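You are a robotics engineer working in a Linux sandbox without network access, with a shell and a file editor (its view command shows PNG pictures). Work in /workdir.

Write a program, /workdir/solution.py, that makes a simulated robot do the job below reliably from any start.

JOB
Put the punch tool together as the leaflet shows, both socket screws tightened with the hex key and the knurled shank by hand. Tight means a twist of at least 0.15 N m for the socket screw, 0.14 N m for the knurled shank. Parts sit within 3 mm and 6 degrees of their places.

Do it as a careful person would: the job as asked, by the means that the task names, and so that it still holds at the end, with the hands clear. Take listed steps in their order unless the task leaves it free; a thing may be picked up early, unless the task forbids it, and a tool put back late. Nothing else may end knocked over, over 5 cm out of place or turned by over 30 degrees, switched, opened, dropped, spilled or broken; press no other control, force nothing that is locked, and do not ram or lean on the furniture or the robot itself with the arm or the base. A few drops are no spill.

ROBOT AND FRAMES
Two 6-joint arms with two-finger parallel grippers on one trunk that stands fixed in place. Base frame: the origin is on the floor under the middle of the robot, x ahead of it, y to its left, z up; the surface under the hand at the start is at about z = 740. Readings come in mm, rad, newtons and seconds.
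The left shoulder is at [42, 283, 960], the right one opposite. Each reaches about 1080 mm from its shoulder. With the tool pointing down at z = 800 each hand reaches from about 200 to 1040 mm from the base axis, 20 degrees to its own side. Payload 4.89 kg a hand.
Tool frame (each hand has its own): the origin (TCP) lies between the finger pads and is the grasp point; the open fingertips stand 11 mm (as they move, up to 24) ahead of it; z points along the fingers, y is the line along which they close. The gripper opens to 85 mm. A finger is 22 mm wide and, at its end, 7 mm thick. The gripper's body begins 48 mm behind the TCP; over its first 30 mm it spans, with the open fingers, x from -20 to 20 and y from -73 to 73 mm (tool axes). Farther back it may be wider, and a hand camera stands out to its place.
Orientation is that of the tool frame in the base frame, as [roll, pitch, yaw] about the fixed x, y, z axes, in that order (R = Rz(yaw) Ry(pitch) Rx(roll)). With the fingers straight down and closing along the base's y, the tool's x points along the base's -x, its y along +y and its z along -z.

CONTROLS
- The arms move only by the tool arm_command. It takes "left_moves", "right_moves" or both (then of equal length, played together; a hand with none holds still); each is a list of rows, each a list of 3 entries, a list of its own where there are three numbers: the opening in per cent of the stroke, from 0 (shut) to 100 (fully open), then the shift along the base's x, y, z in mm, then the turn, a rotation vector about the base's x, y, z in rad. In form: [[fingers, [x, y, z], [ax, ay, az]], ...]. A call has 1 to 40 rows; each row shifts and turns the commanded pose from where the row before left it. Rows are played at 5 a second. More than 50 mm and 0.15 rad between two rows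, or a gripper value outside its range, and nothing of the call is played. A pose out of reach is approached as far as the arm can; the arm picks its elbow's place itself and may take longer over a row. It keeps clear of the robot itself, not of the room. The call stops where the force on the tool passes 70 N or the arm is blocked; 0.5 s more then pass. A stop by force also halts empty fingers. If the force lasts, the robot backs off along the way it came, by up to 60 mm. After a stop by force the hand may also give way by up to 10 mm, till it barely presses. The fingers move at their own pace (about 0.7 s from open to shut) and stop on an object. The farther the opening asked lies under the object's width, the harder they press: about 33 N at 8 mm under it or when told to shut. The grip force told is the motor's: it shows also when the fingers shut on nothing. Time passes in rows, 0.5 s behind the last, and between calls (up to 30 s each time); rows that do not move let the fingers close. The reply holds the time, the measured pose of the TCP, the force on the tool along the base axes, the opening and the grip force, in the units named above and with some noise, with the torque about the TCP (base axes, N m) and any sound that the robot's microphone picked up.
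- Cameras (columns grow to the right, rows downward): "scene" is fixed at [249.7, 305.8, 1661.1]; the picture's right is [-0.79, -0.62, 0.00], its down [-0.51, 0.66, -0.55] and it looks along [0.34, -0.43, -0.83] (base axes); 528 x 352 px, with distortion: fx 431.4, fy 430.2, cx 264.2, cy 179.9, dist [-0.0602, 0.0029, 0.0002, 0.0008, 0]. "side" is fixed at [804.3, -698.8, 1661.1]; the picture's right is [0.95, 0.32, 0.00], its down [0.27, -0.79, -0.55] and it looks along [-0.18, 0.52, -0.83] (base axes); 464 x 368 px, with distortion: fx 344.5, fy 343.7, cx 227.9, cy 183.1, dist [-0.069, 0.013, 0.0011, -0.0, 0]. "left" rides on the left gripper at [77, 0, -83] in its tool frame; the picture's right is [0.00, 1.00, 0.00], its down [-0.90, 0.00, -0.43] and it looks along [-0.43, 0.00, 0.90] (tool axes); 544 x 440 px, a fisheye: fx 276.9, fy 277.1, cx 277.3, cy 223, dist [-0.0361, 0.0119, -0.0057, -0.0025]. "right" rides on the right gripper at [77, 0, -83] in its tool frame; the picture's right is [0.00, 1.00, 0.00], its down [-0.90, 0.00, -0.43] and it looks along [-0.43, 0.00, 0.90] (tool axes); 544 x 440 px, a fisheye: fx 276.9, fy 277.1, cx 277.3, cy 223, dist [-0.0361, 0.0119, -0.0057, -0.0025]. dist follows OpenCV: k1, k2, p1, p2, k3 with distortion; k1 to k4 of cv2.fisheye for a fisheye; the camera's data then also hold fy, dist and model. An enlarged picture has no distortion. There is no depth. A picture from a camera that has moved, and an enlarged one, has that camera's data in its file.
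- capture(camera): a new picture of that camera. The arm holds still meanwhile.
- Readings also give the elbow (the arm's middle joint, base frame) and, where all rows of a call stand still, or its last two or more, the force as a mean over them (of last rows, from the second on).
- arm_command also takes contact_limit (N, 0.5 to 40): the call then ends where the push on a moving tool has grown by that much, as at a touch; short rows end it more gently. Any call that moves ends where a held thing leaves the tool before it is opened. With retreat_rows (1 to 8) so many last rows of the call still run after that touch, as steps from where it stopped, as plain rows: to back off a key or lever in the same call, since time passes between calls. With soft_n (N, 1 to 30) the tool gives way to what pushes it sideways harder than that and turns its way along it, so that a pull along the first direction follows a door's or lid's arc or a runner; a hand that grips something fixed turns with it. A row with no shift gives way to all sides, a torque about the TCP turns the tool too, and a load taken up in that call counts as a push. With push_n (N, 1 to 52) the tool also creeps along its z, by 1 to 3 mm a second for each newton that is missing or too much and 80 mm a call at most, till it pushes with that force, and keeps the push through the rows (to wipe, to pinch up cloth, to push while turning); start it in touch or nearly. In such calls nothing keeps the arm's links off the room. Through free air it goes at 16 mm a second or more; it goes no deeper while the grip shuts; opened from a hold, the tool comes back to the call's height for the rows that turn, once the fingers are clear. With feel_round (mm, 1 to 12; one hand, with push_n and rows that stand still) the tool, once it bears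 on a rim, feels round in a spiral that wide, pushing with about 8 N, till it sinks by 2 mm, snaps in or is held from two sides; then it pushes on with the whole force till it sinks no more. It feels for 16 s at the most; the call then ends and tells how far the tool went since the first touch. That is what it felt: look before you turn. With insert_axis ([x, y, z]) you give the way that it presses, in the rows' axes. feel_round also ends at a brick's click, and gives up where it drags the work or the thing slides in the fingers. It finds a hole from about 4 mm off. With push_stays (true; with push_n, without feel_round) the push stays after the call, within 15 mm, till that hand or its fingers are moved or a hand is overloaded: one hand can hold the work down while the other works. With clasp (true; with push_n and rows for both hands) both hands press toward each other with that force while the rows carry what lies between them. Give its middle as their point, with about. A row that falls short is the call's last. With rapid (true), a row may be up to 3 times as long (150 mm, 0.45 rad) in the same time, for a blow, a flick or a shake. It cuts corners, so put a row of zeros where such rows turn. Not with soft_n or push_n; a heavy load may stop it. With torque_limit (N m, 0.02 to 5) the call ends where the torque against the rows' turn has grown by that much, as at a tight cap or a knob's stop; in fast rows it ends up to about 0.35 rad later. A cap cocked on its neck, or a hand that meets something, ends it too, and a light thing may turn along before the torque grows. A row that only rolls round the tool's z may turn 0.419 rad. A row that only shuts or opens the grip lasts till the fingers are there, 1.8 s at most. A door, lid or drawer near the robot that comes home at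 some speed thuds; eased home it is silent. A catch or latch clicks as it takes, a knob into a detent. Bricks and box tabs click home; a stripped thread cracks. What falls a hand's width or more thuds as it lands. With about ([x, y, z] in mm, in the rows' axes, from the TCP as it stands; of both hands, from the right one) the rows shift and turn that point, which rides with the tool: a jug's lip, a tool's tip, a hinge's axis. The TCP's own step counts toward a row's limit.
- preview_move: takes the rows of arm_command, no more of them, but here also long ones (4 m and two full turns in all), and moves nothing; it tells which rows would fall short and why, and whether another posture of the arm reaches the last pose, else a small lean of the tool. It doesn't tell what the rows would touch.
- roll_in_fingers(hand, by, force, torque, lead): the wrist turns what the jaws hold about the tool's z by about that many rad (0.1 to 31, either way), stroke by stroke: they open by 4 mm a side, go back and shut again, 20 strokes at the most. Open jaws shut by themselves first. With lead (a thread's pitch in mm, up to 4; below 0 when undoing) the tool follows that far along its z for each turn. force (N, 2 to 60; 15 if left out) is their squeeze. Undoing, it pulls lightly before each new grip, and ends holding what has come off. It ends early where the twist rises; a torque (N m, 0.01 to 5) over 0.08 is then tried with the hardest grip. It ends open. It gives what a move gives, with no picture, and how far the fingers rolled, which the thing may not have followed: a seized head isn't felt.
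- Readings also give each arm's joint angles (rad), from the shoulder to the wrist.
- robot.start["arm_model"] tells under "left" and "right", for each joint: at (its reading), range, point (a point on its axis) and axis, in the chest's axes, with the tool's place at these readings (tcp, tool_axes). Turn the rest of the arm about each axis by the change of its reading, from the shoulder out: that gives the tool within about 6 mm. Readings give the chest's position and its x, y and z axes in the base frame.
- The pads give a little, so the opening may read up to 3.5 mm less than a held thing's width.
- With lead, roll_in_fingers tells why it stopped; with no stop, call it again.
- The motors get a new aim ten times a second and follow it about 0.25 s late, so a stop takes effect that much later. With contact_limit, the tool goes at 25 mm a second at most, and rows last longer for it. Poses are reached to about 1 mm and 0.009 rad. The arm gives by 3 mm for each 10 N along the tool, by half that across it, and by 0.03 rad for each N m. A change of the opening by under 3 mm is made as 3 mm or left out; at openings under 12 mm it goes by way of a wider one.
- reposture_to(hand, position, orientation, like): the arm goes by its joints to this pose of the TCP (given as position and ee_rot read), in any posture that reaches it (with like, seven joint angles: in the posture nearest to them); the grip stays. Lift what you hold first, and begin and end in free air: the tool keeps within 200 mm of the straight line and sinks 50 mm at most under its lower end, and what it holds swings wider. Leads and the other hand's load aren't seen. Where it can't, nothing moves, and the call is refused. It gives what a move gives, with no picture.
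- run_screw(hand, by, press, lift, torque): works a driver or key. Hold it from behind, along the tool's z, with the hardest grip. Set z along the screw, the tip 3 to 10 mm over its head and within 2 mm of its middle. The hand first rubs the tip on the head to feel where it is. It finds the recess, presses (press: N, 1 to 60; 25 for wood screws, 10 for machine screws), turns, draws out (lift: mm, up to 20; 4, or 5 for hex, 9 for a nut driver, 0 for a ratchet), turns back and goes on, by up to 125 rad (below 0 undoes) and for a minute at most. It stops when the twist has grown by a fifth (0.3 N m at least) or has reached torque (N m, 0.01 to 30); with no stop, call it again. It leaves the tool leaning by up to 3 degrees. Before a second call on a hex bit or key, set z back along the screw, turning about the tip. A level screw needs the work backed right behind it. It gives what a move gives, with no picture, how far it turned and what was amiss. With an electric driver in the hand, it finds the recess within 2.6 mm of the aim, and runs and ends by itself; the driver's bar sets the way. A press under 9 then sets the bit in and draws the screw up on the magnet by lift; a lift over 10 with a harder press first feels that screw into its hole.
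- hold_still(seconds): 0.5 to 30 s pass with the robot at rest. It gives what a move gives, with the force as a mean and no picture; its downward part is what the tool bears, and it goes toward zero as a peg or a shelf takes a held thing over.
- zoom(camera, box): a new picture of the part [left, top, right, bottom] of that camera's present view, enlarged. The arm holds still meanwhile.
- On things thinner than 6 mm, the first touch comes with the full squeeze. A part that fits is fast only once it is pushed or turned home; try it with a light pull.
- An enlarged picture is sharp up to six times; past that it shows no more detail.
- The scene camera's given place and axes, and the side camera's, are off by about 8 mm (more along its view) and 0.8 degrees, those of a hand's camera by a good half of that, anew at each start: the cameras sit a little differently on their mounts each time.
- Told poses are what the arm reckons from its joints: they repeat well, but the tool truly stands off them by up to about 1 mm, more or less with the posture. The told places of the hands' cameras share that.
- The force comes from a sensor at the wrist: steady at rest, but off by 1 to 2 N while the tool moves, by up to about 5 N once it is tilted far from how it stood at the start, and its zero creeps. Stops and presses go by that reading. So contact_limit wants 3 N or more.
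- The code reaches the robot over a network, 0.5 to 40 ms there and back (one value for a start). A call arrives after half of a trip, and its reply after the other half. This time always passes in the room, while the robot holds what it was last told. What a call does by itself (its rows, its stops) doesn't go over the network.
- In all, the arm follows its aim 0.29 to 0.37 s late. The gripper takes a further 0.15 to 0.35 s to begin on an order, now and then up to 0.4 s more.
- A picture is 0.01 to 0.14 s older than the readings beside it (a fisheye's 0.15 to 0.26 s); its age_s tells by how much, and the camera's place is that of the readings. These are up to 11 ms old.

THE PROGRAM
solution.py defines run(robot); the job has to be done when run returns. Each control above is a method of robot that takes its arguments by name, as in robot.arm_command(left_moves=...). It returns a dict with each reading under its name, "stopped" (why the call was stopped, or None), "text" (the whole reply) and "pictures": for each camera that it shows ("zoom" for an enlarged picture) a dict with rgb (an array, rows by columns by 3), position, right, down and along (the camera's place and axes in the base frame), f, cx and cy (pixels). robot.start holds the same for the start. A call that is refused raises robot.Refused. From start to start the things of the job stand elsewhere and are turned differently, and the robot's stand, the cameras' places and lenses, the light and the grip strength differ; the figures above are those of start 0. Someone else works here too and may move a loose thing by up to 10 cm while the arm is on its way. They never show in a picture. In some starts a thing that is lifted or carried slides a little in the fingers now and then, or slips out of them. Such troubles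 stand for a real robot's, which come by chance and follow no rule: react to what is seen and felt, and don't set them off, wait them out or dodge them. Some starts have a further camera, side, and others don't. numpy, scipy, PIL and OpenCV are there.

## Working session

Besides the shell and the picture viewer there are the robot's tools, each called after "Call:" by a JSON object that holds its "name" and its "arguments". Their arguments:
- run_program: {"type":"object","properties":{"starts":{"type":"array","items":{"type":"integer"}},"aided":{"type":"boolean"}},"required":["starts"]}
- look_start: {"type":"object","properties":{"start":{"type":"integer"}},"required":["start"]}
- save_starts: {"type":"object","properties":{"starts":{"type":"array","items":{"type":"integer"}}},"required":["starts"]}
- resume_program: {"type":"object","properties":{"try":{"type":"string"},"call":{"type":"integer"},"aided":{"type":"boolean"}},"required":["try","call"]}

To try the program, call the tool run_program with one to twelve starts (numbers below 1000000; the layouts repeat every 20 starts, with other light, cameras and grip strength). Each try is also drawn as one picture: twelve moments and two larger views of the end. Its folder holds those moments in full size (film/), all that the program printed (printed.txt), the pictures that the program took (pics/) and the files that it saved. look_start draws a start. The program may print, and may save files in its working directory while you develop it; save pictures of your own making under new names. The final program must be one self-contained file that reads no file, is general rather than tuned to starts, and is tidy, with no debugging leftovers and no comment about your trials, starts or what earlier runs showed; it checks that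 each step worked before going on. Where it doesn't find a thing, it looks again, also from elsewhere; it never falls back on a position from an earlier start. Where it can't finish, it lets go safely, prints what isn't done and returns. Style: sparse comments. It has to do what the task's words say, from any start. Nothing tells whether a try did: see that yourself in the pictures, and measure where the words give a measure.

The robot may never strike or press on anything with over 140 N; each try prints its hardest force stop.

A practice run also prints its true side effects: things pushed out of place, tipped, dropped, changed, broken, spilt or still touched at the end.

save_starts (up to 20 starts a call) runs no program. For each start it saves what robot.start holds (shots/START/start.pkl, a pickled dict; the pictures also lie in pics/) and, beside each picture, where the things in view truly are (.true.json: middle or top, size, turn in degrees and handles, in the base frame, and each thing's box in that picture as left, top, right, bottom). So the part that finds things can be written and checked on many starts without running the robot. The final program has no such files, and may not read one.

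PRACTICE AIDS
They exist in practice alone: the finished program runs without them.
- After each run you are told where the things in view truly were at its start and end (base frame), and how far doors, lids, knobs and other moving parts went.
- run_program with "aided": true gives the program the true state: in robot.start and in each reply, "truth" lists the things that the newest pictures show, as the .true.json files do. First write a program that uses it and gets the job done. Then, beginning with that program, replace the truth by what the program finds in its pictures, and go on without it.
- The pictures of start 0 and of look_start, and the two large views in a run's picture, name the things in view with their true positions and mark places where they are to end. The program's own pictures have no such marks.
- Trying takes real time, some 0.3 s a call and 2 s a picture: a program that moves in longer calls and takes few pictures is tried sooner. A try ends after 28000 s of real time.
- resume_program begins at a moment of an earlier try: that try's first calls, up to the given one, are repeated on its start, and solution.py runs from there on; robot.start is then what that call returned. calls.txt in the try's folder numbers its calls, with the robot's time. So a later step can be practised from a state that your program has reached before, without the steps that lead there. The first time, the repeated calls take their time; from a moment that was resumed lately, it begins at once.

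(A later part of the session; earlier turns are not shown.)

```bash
                self.park(other)
            if opening is not None and opening != arm.asked:
                if path[0][2, 3] > arm.place[2] + 3:
                    arm.move(path[0])
                arm.asked = opening
            arm.move(*path, pause=1, rest=3)
            if arm.is_at(goal):
                return
        raise Trouble(f'the {arm.side} arm does not get to {goal[:3, 3].round()}')

    @staticmethod
    def parking(arm):
        return downward((430, 450 * arm.sign, 1020))

    def park(self, arm):
        if not arm.is_at(self.parking(arm)):
            self.travel(arm, self.parking(arm))

    def watch(self, arm, point):
        """Points the arm's camera at the work from the side."""
        stands = []
        for distance, azimuth in itertools.product((350, 430), (2.1, 1.7, 2.5)):
            side = heading(arm.sign * azimuth)
            eye = np.r_[(point + distance * side)[:2], TABLE + 250]
            stands.append(frame(eye, point - eye, np.cross(side, Z)) @ inv(arm.camera))
        if any(arm.is_at(tool) for tool in stands):
            return
        for tool in stands:
            if self.reaches(arm, tool) and self.apart(arm, arm.posture(tool)) > 25:
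                self.travel(arm, tool, 85)
                return

    def view_from(self, arm, tool, *zoom):
        self.travel(arm, raised(tool, max(0, self.bench.level(gripper(85).skin, [tool]) - tool[2, 3])), 85)
        return arm.picture(*zoom)

    def overview(self, shift=0):
        views = []
        for arm, lanes in zip(self.arms[::-1], ((-170, -420), (90, 330))):
            stations = [(460, 0.1), (610, 0.05), (740, -0.12)]
            for y, (x, tilt) in zip(np.repeat(lanes, 3), stations + stations[::-1]):
                place = (x - 0.4 * abs(shift), y + shift * arm.sign, TABLE + 230)
                views.append(self.view_from(arm, pose(place, Y * tilt) @ downward(0 * Z)))
        return views

    def calibrate(self, arm, rough):
        """Measures how the camera sits on this hand; returns the base's pose as the hand finds it."""
        views = [self.view_from(arm, vantage(apply(rough, 28 * Z), *how), apply(rough, 28 * Z), 100)
                 for how in ((1.5, 130, 0, 55), (0, 120, -0.55, 30), (0, 120, 0.45, 30), (-1.5, 130, 0, 55))]
        at, score = refine(BASE, rough, views, [8, 8, 5, 0.002, 0.002, 0.03], 7, mount=arm.calibration.mount)
        if score < 0.4:
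            raise Trouble('the base does not show clearly')
        return pose(at[:3, 3], Z * bearing(at[:3, 0]))

    def find_base(self, views, span):
        for arm in self.arms:
            arm.calibration.mount[:] = 0
            arm.calibration.wood = wood_in([v for v in views if v.calibration is arm.calibration])
        at = self.bench.locate(Survey(views, 3), BASE, self.bench.top, span)[1].at
        found = []
        for arm in self.arms:
            self.park(self.other(arm))
            found.append(self.calibrate(arm, found[0] if found else at))
        middle = np.mean(found, 0)
        at = pose((*middle[:2, 3], TABLE), Z * bearing(middle[:3, 0]))
        for arm, own in zip(self.arms, found):
            arm.calibration.bias = at[:3, 3] - own[:3, 3]
            arm.aim = arm.tool
        self.bench.fixed[BASE] = Thing(BASE, at)

    def look_around(self):
        try:
            self.find_base([self.view_from(arm, downward((620, 200 * arm.sign - 60, 1000))) for arm in self.arms], 1.0)
        except Trouble:
            self.find_base(self.overview(), 2 * PI)
        for shift in (0, 80, -60):
            self.bench.loose = []
            self.bench.furnish(self.overview(shift))
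            if all(shape in self.bench.fixed for shape in (RACK, STAND, LEAFLET)):
                break

    def look_again(self, effort):
        """Searches for the missing parts: about the clue, then all over the bench."""
        bench, views = self.bench, []
        if self.clue is not None:
            arm, point = self.arm_for(self.clue), np.r_[self.clue[:2], TABLE]
            tools = [vantage(point, yaw + 0.3 * np.sin(effort), 160, offset=-30) for yaw in (-2.1, -0.7, 0.7, 2.1)]
            views = [self.view_from(arm, tool) for tool in tools if self.reaches(arm, tool)]
            area, within = cv2.intersectConvexConvex(bench.top, rectangle(point - 170, point + 170))
            if views and area > 0 and effort == 0:
                bench.spot(views, within)
        if bench.missing():
            if effort > 1:
                bench.loose = []
            bench.spot(views + self.overview((0, 80, -60)[effort % 3]), bench.top)

    def close_views(self, arm, thing):
        """Two enlarged views from sides on which nothing hides the thing."""
        height = 80 + (thing.skin[:, 2].max() - thing.middle[2]) + 20 * (not thing.shape.round)
        tools = [vantage(thing.middle, yaw, height) for yaw in 0.8 * np.arange(-3, 4)]
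        shown = [arm.lens_at(tool).shows(thing.dots, self.bench.things(thing)).mean() for tool in tools]
        chance = np.random.default_rng(len(self.bench.phantoms)).random(5) * 0.2 * bool(self.bench.phantoms)
        for first in sorted(range(5), key=lambda i: 0.08 * abs(i - 2) + chance[i] - shown[i] - shown[i + 2]):
            two = sorted(tools[first:first + 3:2], key=lambda tool: norm(turn_between(arm.tool, tool)))
            if all(self.reaches(arm, tool) for tool in two):
                return [self.view_from(arm, tool, thing.middle, norm(thing.shape.size) / 2 + 10) for tool in two]
        raise Trouble(f'the {thing.shape.name} lies out of reach')

    def plan_grasp(self, arm, thing):
        options = []
        for drawback, tool, width in grasps(thing):
            drawback += 0.2 * norm(turn_between(downward(0 * Z), tool))
            for margin in (14, 7):
                room = min(self.bench.room(tool, opening, thing) for opening in (width, width + margin))
                if room > 0:
                    options.append((room + 0.04 * margin - drawback, tool, width, margin))
                if room > 1.6:
                    break
        return self.best(arm, options)

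    def pick(self, arm, thing, tool, width, margin):
        """Takes the thing; False if it is not between the fingers after all."""
        shape = thing.shape
        depth = max(thing.skin[:, 2].max() + 10, TABLE + 55) - apply(tool, gripper(round(width)).skin)[:, 2].min()
        self.travel(arm, raised(tool, depth), width + margin)
        if arm.move(tool, step=5, contact_limit=5):
            arm.shift(1.2 * Z)
        if arm.place[2] < tool[2, 3] + 3.5:
            view = arm.picture(apply(tool, Z * fingertip(width)), 40 if shape.round else 70)
            at, score = search(*thing, [view], [1, 1, 0.3, 0.01, 0.01, 0.01], self.bench.things(thing))
            if score > 0.22:
                aside = tool[:3, 1] @ (apply(at @ inv(thing.at) @ tool, 18 * Z) - apply(arm.tool, 18 * Z))
                if abs(aside) > 0.8:
                    arm.shift(aside * tool[:3, 1])
                arm.grip(0)
                if abs(arm.opening - width) < 2 + 0.06 * width:
                    off = apply(inv(arm.tool) @ at @ inv(thing.at) @ tool, 18 * Z) - 18 * Z
                    arm.held, arm.gripped = Thing(shape, pose(off * (X + Z)) @ inv(tool) @ thing.at), arm.opening
                    self.bench.loose.remove(thing)
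                    arm.shift(Z * (50 if shape is KEY else 25), step=6)
                    return True
                arm.grip(max(width, arm.opening) + margin)
        arm.shift(Z * depth, step=10)
        return False

    def fetch(self, shape):
        """Finds such a part and takes it; returns the arm that holds it."""
        bench, effort = self.bench, 0
        for _ in range(8):
            if shape in bench.missing():
                self.look_again(effort)
                effort += 1
            choice = [t for t in bench.loose if t.shape is shape]
            if not choice:
                continue
            thing = max(choice, key=lambda t: bench.gap(t.skin, t) + 100 * t.at[2, 2])
            arm = self.arm_for(thing.middle)
            self.watch(self.other(arm), apply(bench.base, 50 * Z))
            self.clue = thing.middle
            if bench.examine(thing, self.close_views(arm, thing)) < 0.3:
                bench.phantoms.append(thing)
            else:
                grasp = self.plan_grasp(arm, thing)
                if grasp is None:
                    raise Trouble(f'there is no room to take the {shape.name}')
                if self.pick(arm, thing, *grasp):
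                    return arm
                effort = 0
            bench.loose.remove(thing)
        raise Trouble(f'no {shape.name} could be found and taken')

    def shortfall(self, arm, tool, most):
        """How far above this pose the fingers have to stop, and their room there."""
        for short in np.arange(0, most + 0.1, 1.5):
            room = min(self.bench.room(raised(tool, short), arm.opening + more) for more in (0, 10))
            if room > 0:
                return short, room
        return None

    def plan_placing(self, arm, targets, most):
        """The tool's best pose, if any, that puts the load at one of the targets."""
        shape, hold = arm.held
        hold = frame(hold[:3, 3], hold[:3, 2], Z) if shape.round else hold
        options = []
        for target in targets:
            tool = target @ inv(hold)
            fits = self.shortfall(arm, tool, most)
            if fits:
                awkward = 0.3 * norm(turn_between(downward(0 * Z, -0.55 * arm.sign), tool)) + 2 * max(0, tool[1, 2] * arm.sign)
                options.append((fits[1] - 0.15 * fits[0] - awkward, tool))
        found = self.best(arm, options)
        return found and found[0]

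    def release(self, arm):
        arm.held = None
        arm.grip(arm.opening + 10)
        arm.shift(30 * Z, step=8)

    def set_down(self, arm):
        """Puts the load on a free spot: upright if the grip allows it, else lying."""
        shape, hold = arm.held
        spot = self.bench.free_spot(arm.place) * (X + Y)
        for rest in resting(shape)[int(shape.round and hold[2, 2] > -0.55):2]:
            rest = pose(-apply(rest, shape.middle) * (X + Y)) @ rest
            tool = self.plan_placing(arm, [pose(spot, Z * turn) @ rest for turn in TURNS], 6)
            if tool is not None:
                self.travel(arm, raised(tool, 25))
                arm.move(raised(tool, -8), step=4, contact_limit=4)
                self.bench.loose.append(arm.load)
                return self.release(arm)
        raise Trouble(f'there is no way to put the {shape.name} down')
E
cat > src/h_job.py <<'E'


# ---------------------------------------------------------------- the job

GIVE = np.array([0.15, 0.15, 0.3])
SIDEWAYS = GIVE * (X + Y)
TIGHT = 0.3
SOCKET_DEPTH = 5.0


class Job(Hands):
    """Puts the parts together."""

    def __init__(self, robot):
        super().__init__(robot)
        self.key_home = None

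    def gauge(self, arm, mouth):
        """Measures from both hands how the load sits in the fingers, relative to the things at the mouth."""
        load, things = arm.load, self.bench.things()
        slim = load.shape.round or load.shape is KEY
        ball = (apply(load.at, 15 * Z), 48) if slim else (load.middle, 0.55 * load.shape.size[1])
        views = [hand.picture(*ball) for hand in (arm, self.other(arm))]
        views[1].screens += views[0].screens
        marks = [t for t in things if t not in self.bench.loose and t.gap(mouth[None], 100) < 100]
        for view in views:
            anchor(view, marks, mouth, [load])
        roll = 0.04 if load.shape is KEY else 0.015
        for wide in (1, 2.5):
            spread = [2 * wide, 0.6, 2 * wide, roll * wide, 0.04 * wide, 0.015]
            at, score = search(*load, views, spread, things, arm.tool @ pose(10 * Z), 0.15)
            if score > 0.33:
                break
        if score < 0.22:
            raise Trouble(f'the {load.shape.name} does not show in the fingers')
        if load.shape is KEY:
            handle = Thing(Shape('handle', KEY.solids[1:]), at)
            at, _ = search(BLADE, at, views, [0.2, 0.2, 0.7, 0.005, 0.005, 0.01], [handle, *things], arm.tool, 0.1)
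        arm.held.at = inv(arm.tool) @ at

    def hover(self, arm, target, height):
        """Brings the load to this height over the target and measures it there; returns the tool's pose at the target."""
        for _ in range(3):
            self.gauge(arm, target[:3, 3])
            tool = plumb(arm.tool, arm.held, target[:3, 3])
            if not (arm.held.shape.round or arm.held.shape is KEY):
                tool = target @ inv(arm.held.at)
            if arm.is_at(raised(tool, height)):
                break
            arm.move(raised(tool, height), step=10, rest=2)
        return tool

    def lower(self, arm, tool, short):
        """Lowers the load toward the tool's pose, giving way sideways; returns how far it stays above."""
        zero = arm.force
        for limit in (4, 8):
            if not arm.shift(Z * (tool[2, 3] + short - 1.5 - arm.place[2]), step=4, contact_limit=limit):
                return arm.place[2] - tool[2, 3]
            if arm.place[2] - tool[2, 3] < short + 0.8:
                return arm.place[2] - tool[2, 3]
        for force in (8, 14, 16):
            arm.shift((arm.force - zero) * SIDEWAYS, rest=5, push_n=force)
            if arm.place[2] - tool[2, 3] < short + 0.8:
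                break
        left = arm.place[2] - tool[2, 3]
        arm.shift((arm.force - zero) * GIVE * [0.5, 0.5, 1.3])
        return left

    def insert(self, arm, seat, entry):
        """Sets the load into its seat and lets go; returns how proud it stands, or None if the grip does not suit."""
        shape = arm.held.shape
        turns = TURNS if shape.round else (0,) if shape is STRIPPER else (0, PI)
        most = max(0, entry - 6)
        tool = self.plan_placing(arm, [seat @ pose(turn=Z * turn) for turn in turns], most) if arm.held.at[2, 2] < -0.5 else None
        if tool is None:
            return None
        self.travel(arm, raised(tool, entry + 12))
        self.watch(self.other(arm), apply(seat, 40 * Z) if shape is KEY else apply(self.bench.base, 50 * Z))
        for attempt in range(5):
            tool = raised(self.hover(arm, raised(seat, entry), 12), -entry)
            fits = self.shortfall(arm, tool, most)
            if not fits:
                return None
            aside = 0.9 * heading(2.1 * attempt) * (attempt > 1)
            arm.move(pose(aside) @ raised(tool, entry + 3), step=10, rest=2)
            proud = self.lower(arm, tool, fits[0])
            if proud < entry - (2.5 if attempt < 1 or shape not in PRESS_FITS else 1.3):
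                self.release(arm)
                return proud
            arm.shift(12 * Z, step=6, rest=2)
        raise Trouble(f'the {shape.name} does not go in')

    def feel(self, arm, thing, height, along=0.0):
        """Touches the thing's top with the fingertips; returns the tool's pose there if the thing were home."""
        shape = thing.shape
        opening = 19 if shape in (SPRING, BUSH) else 0
        top = apply(thing.at, (15 * (shape is STRIPPER), along, shape.size[2] + fingertip(opening)))
        tools = [(turn, downward(top, turn)) for turn in TURNS[2::3]]
        found = self.best(arm, [(self.bench.room(raised(tool, 2), opening, thing) - 0.2 * abs(turn), tool) for turn, tool in tools])
        if found is None:
            raise Trouble(f'the {shape.name} cannot be reached in its seat')
        self.travel(arm, raised(found[0], height + 8), opening)
        arm.grip(opening)
        arm.move(raised(found[0], -5), step=4, contact_limit=5)
        return found[0]

    def press(self, arm, thing, height):
        """Presses the thing down until it is home; returns how proud it stands."""
        for attempt in range(1 if thing.shape in THREAD else 6):
            home = self.feel(arm, thing, height, (0, 50, -50)[attempt % 3] * (thing.shape is BAR))[2, 3]
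            zero, height = arm.force, arm.place[2] - home
            for force in (12, 18) if thing.shape in THREAD else (20, 36, 52, 52, 52, 52):
                if arm.place[2] - home > 0.8:
                    arm.shift((arm.force - zero) * SIDEWAYS, rest=6, push_n=force)
            if arm.place[2] - home > 1.2 and thing.shape not in THREAD:
                harder = raised(arm.aim, -0.3 * (60 - arm.force[2]))
                arm.move(*(pose(1.2 * heading(turn)) @ harder for turn in np.arange(16) * PI / 4), harder)
            proud = arm.place[2] - home
            arm.shift(Z * (12 + 0.3 * (arm.force - zero)[2]), step=10)
            if proud < 1.2 and not (thing.shape is BAR and attempt % 3):
                break
            height = proud + 5
        return proud

    def fell_into(self, arm, thing, entry):
        """Whether a part that slipped out over its seat has fallen into it."""
        if norm((arm.place - thing.middle)[:2]) > 40:
            return False
        views, others = self.close_views(arm, thing), self.bench.things()
        heights = np.arange(0, entry, 5) if thing.shape in PRESS_FITS else [0]
        return any(refine(thing.shape, raised(thing.at, up), views, [0.4, 0.4, 2, 0.02, 0.02, 0.01], 3, others)[1] > 0.36 for up in heights)

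    def recover(self, trouble):
        """Frees both hands after a mishap; returns the arm that lost its load, if one did."""
        print(f'Trying again: {trouble}.')
        emptied = None
        for arm in self.arms:
            if arm.held:
                self.put_away(arm)
            elif arm.asked == 0:
                emptied, self.clue = arm, arm.place
                arm.grip(arm.gripped + 10)
                arm.shift(40 * Z, step=10, rest=10)
        return emptied if isinstance(trouble, Dropped) else None

    def fit(self, shape, place, entry):
        thing, proud = Thing(shape, self.bench.base @ pose(place)), None
        trouble = None
        for _ in range(8):
            try:
                if trouble:
                    arm, trouble = self.recover(trouble), None
                    if arm and self.fell_into(arm, thing, entry):
                        proud = entry
                    arm = arm or self.arm_for(thing.middle)
                if proud is None:
                    arm = self.fetch(shape)
                    proud = self.insert(arm, thing.at, entry)
                if proud is None:
                    self.set_down(arm)
                    continue
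                if thing not in self.bench.fitted:
                    self.bench.fitted.append(thing)
                if abs(proud) > 1.2 or shape in PRESS_FITS:
                    proud = self.press(arm, thing, max(proud, 0))
                if abs(proud) < 2.8:
                    return thing
                if proud < 0:
                    self.bench.fitted.remove(thing)
                    proud, self.clue = None, thing.middle
            except Trouble as found:
                trouble = found
        raise trouble or Trouble(f'the {shape.name} does not sit in its place')

    def twist(self, arm):
        """The torque about the held key's shaft, in N m."""
        return arm.read('ft_torque')[2] + np.cross(arm.place - arm.load.at[:3, 3], arm.force)[2] / 1000

    def stroke(self, arm, screw):
        """Sets the key into the screw and turns it as far as the wrist goes; True once the screw is tight."""
        head = apply(screw.at, Z * SCREW.size[2])
        seated = self.bench.base[2, 3] + SEATED_HEAD
        middle = -arm.posture(downward(head + 130 * Z))[6] * np.sign(arm.model['axis'][6, 2])
        way = [plumb(downward(0 * Z, middle + turn), arm.held, head + 10 * Z) for turn in (-1.4, 0, 1.4, 2.85)]
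        if norm(arm.load.at[:2, 3] - head[:2]) > 20:
            self.travel(arm, way[2])
            self.watch(self.other(arm), apply(self.bench.base, 50 * Z))
            way = way[3:]
        arm.move(*way, turn=0.28, rapid=True, rest=3)
        tool = self.hover(arm, pose(head), 10)
        arm.move(raised(tool, 1.5), step=5, rest=2)
        zero, tip = self.twist(arm), (arm.load.at[:3, 3] - arm.place).tolist()
        stopped = arm.play([[0, [0, 0, 0], [0, 0, -0.14]]] * 40, push_n=4, torque_limit=TIGHT, about=tip)
        for _ in range(8 if stopped else 0):
            if self.twist(arm) - zero < TIGHT:
                arm.play([[0, [0, 0, 0], [0, 0, -0.015]]] * 2 + arm.still(2), push_n=6, about=tip)
        end, twist = arm.load.at[:3, 3], self.twist(arm) - zero
        if stopped:
            arm.play([[0, [0, 0, 0], [0, 0, 0.06]]], about=tip)
        arm.shift(Z * (head[2] + 8 - end[2]), step=5)
        if 3.5 < head[2] - end[2] < 8 and norm((end - head)[:2]) < 2.5:
            screw.at = raised(screw.at, max(end[2] + SOCKET_DEPTH, seated) - head[2])
        return twist > 0.8 * TIGHT and end[2] < seated - 1.5

    def put_away(self, arm):
        if arm.held.shape is not KEY:
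            self.set_down(arm)
        elif self.insert(arm, self.key_home, STAND.size[2] - HOLE_FLOOR) is None:
            raise Trouble('the hex key cannot be put back in this grip')
        else:
            self.bench.loose.append(Thing(KEY, self.key_home))

    def tighten(self, screws):
        """Tightens the screws with the hex key, and puts it back."""
        key = next((t for t in self.bench.loose if t.shape is KEY), None)
        if key is None or STAND not in self.bench.fixed:
            raise Trouble('the hex key or its stand was not found')
        self.key_home = pose(apply(self.bench.fixed[STAND].at, Z * HOLE_FLOOR), Z * bearing(key.at[:3, 0]))
        loose, trouble = list(screws), None
        for _ in range(60):
            try:
                if trouble:
                    _, trouble = self.recover(trouble), None
                arm = next((arm for arm in self.arms if arm.held), None) or self.fetch(KEY)
                hold = arm.held.at
                if not loose or hold[2, 2] > -0.975 or norm(apply(hold, 130 * Z) - 4 * Z) > 17:
                    self.put_away(arm)
                    if not loose:
                        return
                elif self.stroke(arm, loose[0]):
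                    loose.pop(0)
            except Trouble as found:
                trouble = found
        raise trouble or Trouble('a socket screw does not get tight')

    def screw_on(self, shank):
        """Turns the shank down its stud with the fingers."""
        arm = min(self.arms, key=lambda arm: norm(arm.place - shank.middle))
        width, tips, _ = GRIPS[SHANK]
        home = Thing(SHANK, raised(shank.at, -THREAD[SHANK]))
        for _ in range(3):
            tool = downward(apply(shank.at, Z * (tips + fingertip(width))))
            self.travel(arm, raised(tool, 30), width + 12)
            arm.move(tool, step=5, contact_limit=5)
            tight = any('torque' in (arm.call('roll_in_fingers', hand=arm.side, by=12, force=20, torque=TIGHT, lead=1.5)['stopped'] or '')
                        for _ in range(3))
            self.release(arm)
            proud = arm_height = -self.feel(arm, home, THREAD[SHANK])[2, 3] + arm.place[2]
            arm.shift(30 * Z, step=10)
            if tight and abs(proud) < 2.5:
                return
            shank.at = raised(home.at, proud)
        raise Trouble('the knurled shank does not get tight')

    def finish(self):
        """Lets go of whatever is held and takes the hands away."""
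        for action in (lambda arm: arm.held and self.put_away(arm), self.park):
            for arm in self.arms:
                try:
                    action(arm)
                except Trouble as trouble:
                    print(f'While clearing away: {trouble}.')


def run(robot):
    job, done = Job(robot), 0
    try:
        job.look_around()
        for shape, place, entry in STEPS:
            thing = job.fit(shape, place, entry)
            screws = [t for t in job.bench.fitted if t.shape is SCREW]
            if shape is SCREW and len(screws) == KIT.count(SCREW):
                job.tighten(screws)
            if shape is SHANK:
                job.screw_on(thing)
            done += 1
        print('The punch tool is put together.')
    except Trouble as trouble:
        print(f'Stopped: {trouble}. Not done: {", ".join(shape.name for shape, _, _ in STEPS[done:])}.')
    job.finish()
E
python3 - <<'E'
p='/workdir/src/a_geometry.py';s=open(p).read()
s=s.replace('''def densely(path):
    return [path[0]] + [T for A, B in zip(path, path[1:]) for T in between(A, B)]''','''def densely(path, step=25.0, turn=0.2):
    return [path[0]] + [T for A, B in zip(path, path[1:]) for T in between(A, B, step, turn)]''').replace("def between(A, B, step=30.0, turn=0.2):","def between(A, B, step, turn):")
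open(p,'w').write(s)
p='/workdir/src/c_vision.py';s=open(p).read()
s=s.replace("def anchor(view, things, point, reach=3.0):","def anchor(view, things, point, screens, reach=3.0):").replace("[t for t in things if t[1] is not at])","[t for t in things + screens if t.at is not at])")
open(p,'w').write(s)
p='/workdir/src/h_job.py';s=open(p).read()
s=s.replace("SOCKET_DEPTH = 5.0\n","SOCKET_DEPTH = 5.0\nSEATED_HEAD = 55.0\n").replace("proud = arm_height = -","proud = -")
open(p,'w').write(s)
p='/workdir/src/b_parts.py';s=open(p).read()
s=s.replace("BUTTON: (20, 15.5, 15)","BUTTON: (20, 15.5, 22)").replace("BUSH: (22, 9, 16)","BUSH: (22, 9, 21)").replace("STRIPPER: (54, 3, 3)","STRIPPER: (54, 3, 14.5)")
open(p,'w').write(s)
p='/workdir/src/e_bench.py';s=open(p).read()
s=s.replace("    def examine(self","    def spot(self, views, within):\n        self.spot_large(Survey(views, 3), within)\n        self.spot_small(views, within)\n\n    def examine(self")
open(p,'w').write(s)
E
cat > src/z_debug.py <<'E'


# ---- debug wrappers (not part of the final file)
import os,pickle,time,traceback
cv2.setNumThreads(1)
np.set_printoptions(precision=1,suppress=True,linewidth=200)
LOG=open('log.txt','w');_G={'t':0,'n':0,'pic':0}
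def log(*a): print('%4d #%d'%(_G['t'],_G['n']),*a,file=LOG,flush=True)
def show(T): return '%s z%s'%(T[:3,3].round(1),np.array2string(T[:3,2],precision=3))
def _fmt(v):
    if isinstance(v,Thing): return f'<{v.shape.name} {show(v.at)}>'
    if isinstance(v,Shape): return v.name
    if isinstance(v,Arm): return v.side
    if isinstance(v,View): return 'v'
    if isinstance(v,np.ndarray): return show(v) if v.shape==(4,4) else str(v.round(1)) if v.size<8 else 'arr'
    if isinstance(v,(float,np.floating)): return '%.2f'%v
    if isinstance(v,(list,tuple)): return '('+', '.join(map(_fmt,v[:4]))+')'
    return str(v)[:100]
def _wrap(cls,name,pre=False):
    f=getattr(cls,name)
    def g(self,*a,**k):
        if pre: log('>'+name,*map(_fmt,a))
        try: r=f(self,*a,**k)
        except Trouble as e:
            log('!'+name,e);raise
        log(name,*([] if pre else map(_fmt,a)),'=',_fmt(r));return r
    setattr(cls,name,g)
for _n in ('calibrate','plan_grasp','plan_placing','lower','insert','press','fell_into','stroke','pick'): _wrap(Job,_n)
for _n in ('fit','look_again','set_down','recover','tighten','screw_on','park'): _wrap(Job,_n,True)
def _overlay(tag,views,things):
    ims=[]
    for v in views:
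        im=(255*(v.rgb[:,:,::-1]/255.)**.7).astype(np.uint8)
        for sh,T in things:
            for u in v.trace(sh,T,())[1]: im[int(u[1]+.5),int(u[0]+.5)]=(0,255,0)
        ims.append(cv2.resize(im,(544,544)) if im.shape[:2]!=(544,544) else im)
    cv2.imwrite('o%04d_%s.jpg'%(_G['n'],tag.replace(' ','_')),np.hstack(ims),[cv2.IMWRITE_JPEG_QUALITY,92])
_call=Arm.call
def call(self,control,**k):
    _G['n']+=1;rows=k.get(self.side+'_moves')
    try: return _call(self,control,**k)
    finally:
        _G['t']=self.readings['time_s'];st=self.readings.get('stopped') or ''
        if control not in ('zoom','capture'):
            log('    .',self.side[0],control[:4],len(rows or ()),{a:b for a,b in k.items() if a in ('push_n','contact_limit')} or '',self.place,'F',self.force,'Tz %.2f'%self.read('ft_torque')[2],'op',self.opening,st[:110])
            for l in self.readings['text'].split('\n'):
                if l and not l.startswith(('left_','right_','chest','time_s','left joints','right joints','Played','played')) and not (st and st[:20] in l) and 'mean' not in l: log('    TEXT',l[:300])
Arm.call=call
_search=search
def search(shape,start,views,*a,**k):
    r=_search(shape,start,views,*a,**k);_G['last']=(views,shape,r[0])
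    if views[0].fisheye is None: log('   search',shape.name,len(views),'d',r[0][:3,3]-start[:3,3],'a %.3f s %.2f'%(angle_between(r[0][:3,2],start[:3,2]),r[1]))
    return r
_anchor=anchor
def anchor(view,things,point,*a):
    c=view.centre.copy();s=_anchor(view,things,point,*a);log('   anchor',(view.centre-c)/view.scale(point),'%.2f'%s);return s
_gauge=Job.gauge
def gauge(self,arm,mouth):
    try: _gauge(self,arm,mouth);log('gauge',_fmt(arm.held))
    finally:
        v,sh,T=_G['last'];_overlay('gauge '+sh.name,v,[(sh,T)]+[t for t in self.bench.things() if t.gap(mouth[None])<12])
Job.gauge=gauge
_examine=Bench.examine
def examine(self,thing,views):
    s=_examine(self,thing,views);log('examine',_fmt(thing),'%.2f'%s);_overlay('exam '+thing.shape.name,views,[thing]);return s
Bench.examine=examine
_small=Bench.spot_small
def spot_small(self,views,within):
    old=list(self.loose);_small(self,views,within)
    log('spotted',*[_fmt(t) for t in self.loose if t not in old and (len(old)>4 or t.at[2,2]<.9)],'missing',[s.name for s in self.missing()])
    pickle.dump({'fixed':[(t.shape.name,t.at) for t in self.fixed.values()],'loose':[(t.shape.name,t.at) for t in self.loose],'fitted':[(t.shape.name,t.at) for t in self.fitted],'top':self.top,
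                 'cal':{a.side:vars(a.calibration) for a in _G['job'].arms}},open('bench%04d.pkl'%_G['n'],'wb'))
Bench.spot_small=spot_small
_init=Job.__init__
def init(self,robot): _init(self,robot);_G['job']=self
Job.__init__=init
_finish=Job.finish
def finish(self):
    _finish(self)
    if not self.bench.fitted: return
    p=apply(self.bench.base,65*Z);vs=[]
    for a in self.arms: self.watch(a,p);vs.append(a.picture(p,115))
    out=[]
    for t in self.bench.fitted:
        if t.shape is SHANK:
            T,s=refine(*t,vs,[.5,.5,3,.02,.02,.01],4,self.bench.things(t));out.append('shank %s %.2f knurl %.0f/%.0f'%(show(inv(self.bench.base)@T),s,knurl_showing(T,vs),knurl_showing(Thing(SHANK,T).reversed().at,vs)))
    log('FINAL',*out,'base',self.bench.base[:3,3],'cpu %.0f'%time.process_time());_overlay('final',vs,[])
Job.finish=finish
_run=run
def run(robot):
    try: _run(robot)
    except Exception:
        log('CRASH',traceback.format_exc());raise
E
cat > t12.py <<'E'
from dev import *
class R: start=pickle.load(open('shots/0/start.pkl','rb'))
for s in map(int,sys.argv[1:]):
    j=Job(R);b=j.bench=bench_of(s);t0=time.time();o=[]
    for shape,place,entry in STEPS:
        th=max([t for t in b.loose if t.shape is shape],key=lambda t:b.gap(t.skin,t)+100*t.at[2,2]);arm=j.arm_for(th.middle)
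        g=j.plan_grasp(arm,th);seat=b.base@pose(place);b.loose.remove(th)
        if g is None: o.append('NOGRASP '+shape.name)
        else:
            arm.held=Thing(shape,inv(g[0])@th.at);arm.readings[arm.side+'_opening']=g[1]
            turns=TURNS if shape.round else (0,) if shape is STRIPPER else (0,PI)
            T=j.plan_placing(arm,[seat@pose(turn=Z*k) for k in turns],max(0,entry-6))
            sf=T is not None and j.shortfall(arm,T,30)
            if th.lying or T is None or g[2]<14 or sf[0]>0: o.append('%s %s a%.2f w%d m%d %s'%(shape.name[-5:],arm.side[0],np.arccos(-arm.held.at[2,2]),g[1],g[2],T is not None and 'z%s x%s short %.1f room %.1f'%(T[:3,2].round(1),T[:3,0].round(1),*sf)))
        b.fitted.append(Thing(shape,seat))
    print(s,round(time.time()-t0),' | '.join(o))
E
export OMP_NUM_THREADS=1 OPENBLAS_NUM_THREADS=1; (python3 t12.py 20 22 25 26 27 28 > /tmp/o1 2>&1 &  python3 t12.py 31 33 35 36 37 39 >/tmp/o2 2>&1; wait); cat /tmp/o1 /tmp/o2 | sed 's/  */ /g; s/0\./\./g'
```

```text
/workdir/t12.py:14: RuntimeWarning: invalid value encountered in arccos
 if th.lying or T is None or g[2]<14 or sf[0]>0: o.append('%s %s a%.2f w%d m%d %s'%(shape.name[-5:],arm.side[0],np.arccos(-arm.held.at[2,2]),g[1],g[2],T is not None and 'z%s x%s short %.1f room %.1f'%(T[:3,2].round(1),T[:3,0].round(1),*sf)))
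20 26 screw l a1.57 w35 m7 False | screw l a1.57 w13 m14 False | pring r anan w25 m14 z[ . . -1.] x[-.9 -.5 -. ] short 18.0 room .9 | pring r anan w25 m14 z[ . . -1.] x[-.9 -.5 -. ] short 18.0 room .9 | shank r a.77 w27 m14 z[ .6 .3 -.7] x[-.6 -.4 -.7] short .0 room 2.0
22 28 screw l a1.57 w13 m14 False | NOGRASP socket screw | pring r anan w25 m14 z[-. . -1.] x[-.9 -.5 . ] short 18.0 room .9 | pring r anan w25 m14 z[ . . -1.] x[-.9 -.5 -. ] short 18.0 room .9 | shank r a.77 w27 m14 z[-.7 . -.7] x[-.7 . .7] short .0 room 2.0
25 23 screw l a.92 w13 m14 z[-.7 -.4 -.6] x[-.5 -.3 .8] short 6.0 room 1.1 | pring l anan w25 m14 z[ . . -1.] x[-.9 .5 -. ] short 18.0 room .9 | pring r anan w25 m14 z[-. . -1.] x[-.9 -.5 . ] short 18.0 room .9 | shank r a.77 w27 m14 z[ .6 .3 -.7] x[-.6 -.4 -.7] short .0 room 2.0
26 28 screw l a.92 w13 m14 z[-.7 -.4 -.6] x[-.5 -.3 .8] short 6.0 room 1.1 | pring r anan w25 m14 z[ . -. -1.] x[-.9 -.5 -. ] short 18.0 room .9 | pring l anan w25 m14 z[-. -. -1.] x[-.9 .5 . ] short 18.0 room .9 | shank r a1.57 w27 m14 False
27 23 screw l a1.57 w35 m14 False | screw l a.77 w13 m14 z[ .6 -.3 -.7] x[-.6 .4 -.7] short 4.5 room 1.1 | pring r anan w25 m14 z[ . . -1.] x[-.9 -.5 -. ] short 18.0 room .9 | pring r anan w25 m14 z[ . . -1.] x[-.9 -.5 -. ] short 18.0 room .9 | shank r a.77 w27 m14 z[ .6 .3 -.7] x[-.6 -.4 -.7] short .0 room 2.0
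28 27 screw l a1.57 w35 m14 False | NOGRASP socket screw | pring r anan w25 m14 z[-. . -1.] x[-.9 -.5 -. ] short 18.0 room .9 | pring r anan w25 m14 z[-. -. -1.] x[-.9 -.5 . ] short 18.0 room .9 | h bar r anan w30 m7 z[ . . -1.] x[-. -1. .] short .0 room 2.0 | shank r a.77 w27 m14 z[-.7 . -.7] x[-.7 . .7] short .0 room 2.0
/workdir/t12.py:14: RuntimeWarning: invalid value encountered in arccos
 if th.lying or T is None or g[2]<14 or sf[0]>0: o.append('%s %s a%.2f w%d m%d %s'%(shape.name[-5:],arm.side[0],np.arccos(-arm.held.at[2,2]),g[1],g[2],T is not None and 'z%s x%s short %.1f room %.1f'%(T[:3,2].round(1),T[:3,0].round(1),*sf)))
31 24 screw l a1.57 w13 m14 False | NOGRASP socket screw | pring r anan w25 m14 z[ . -. -1.] x[-.9 -.5 -. ] short 18.0 room .9 | pring r anan w25 m14 z[ . . -1.] x[-.9 -.5 -. ] short 18.0 room .9 | shank r a1.90 w27 m14 False
33 28 pring r anan w25 m14 z[ . . -1.] x[-.9 -.5 -. ] short 18.0 room .9 | pring r anan w25 m14 z[-. . -1.] x[-.9 -.5 . ] short 18.0 room .9 | shank r a.77 w27 m14 z[ .6 .3 -.7] x[-.6 -.4 -.7] short .0 room 2.0
35 23 screw l a1.57 w35 m14 False | pring r anan w25 m14 z[ . -. -1.] x[-.9 -.5 . ] short 18.0 room .9 | pring r anan w25 m14 z[ . . -1.] x[-.9 -.5 -. ] short 18.0 room .9 | shank r a.77 w27 m14 z[ .6 .3 -.7] x[-.6 -.4 -.7] short .0 room 2.0
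36 27 screw l a.92 w13 m14 z[ .7 -.4 -.6] x[-.5 .3 -.8] short 6.0 room 1.0 | screw l a.77 w13 m14 z[-.7 -.2 -.7] x[-.7 -.2 .7] short 4.5 room 1.2 | pring r anan w25 m14 z[-. -. -1.] x[-.9 -.5 . ] short 18.0 room .9 | pring r anan w25 m14 z[ . . -1.] x[-.9 -.5 -. ] short 18.0 room .9 | shank r a.77 w27 m14 z[ .6 .3 -.7] x[-.6 -.4 -.7] short .0 room 2.0
37 23 screw l a1.57 w35 m14 False | NOGRASP socket screw | pring r anan w25 m14 z[-. -. -1.] x[-.9 -.5 . ] short 18.0 room .9 | pring l anan w25 m14 z[-. . -1.] x[-.9 .5 . ] short 18.0 room .9 | shank r a1.57 w27 m14 False
39 28 NOGRASP socket screw | screw l a1.57 w35 m14 False | pring r anan w25 m14 z[-. . -1.] x[-.9 -.5 . ] short 18.0 room .9 | pring l anan w25 m14 z[ . -. -1.] x[-.9 .5 -. ] short 18.0 room .9 | punch l a1.57 w14 m14 False | shank r a.77 w27 m14 z[ .6 .3 -.7] x[-.6 -.4 -.7] short .0 room 2.0
```

```bash
cd /workdir && ls && wc -l src/*.py
```

```text
b9.sh
build.py
cal0.py
dev.py
exp
explib.py
leaflet.png
lg.sh
mount3.pkl
pics
runs
sheet.py
shots
solution.py
src
start0
t1.py
t10.py
t11.py
t12.py
t2.py
t3.py
t4.py
t5.py
t6.py
t7.py
t8.py
t9.py
  235 src/a_geometry.py
   70 src/b_parts.py
  263 src/c_vision.py
  106 src/d_survey.py
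  180 src/e_bench.py
  160 src/f_arm.py
  308 src/g_handling.py
  281 src/h_job.py
   93 src/z_debug.py
 1696 total
```

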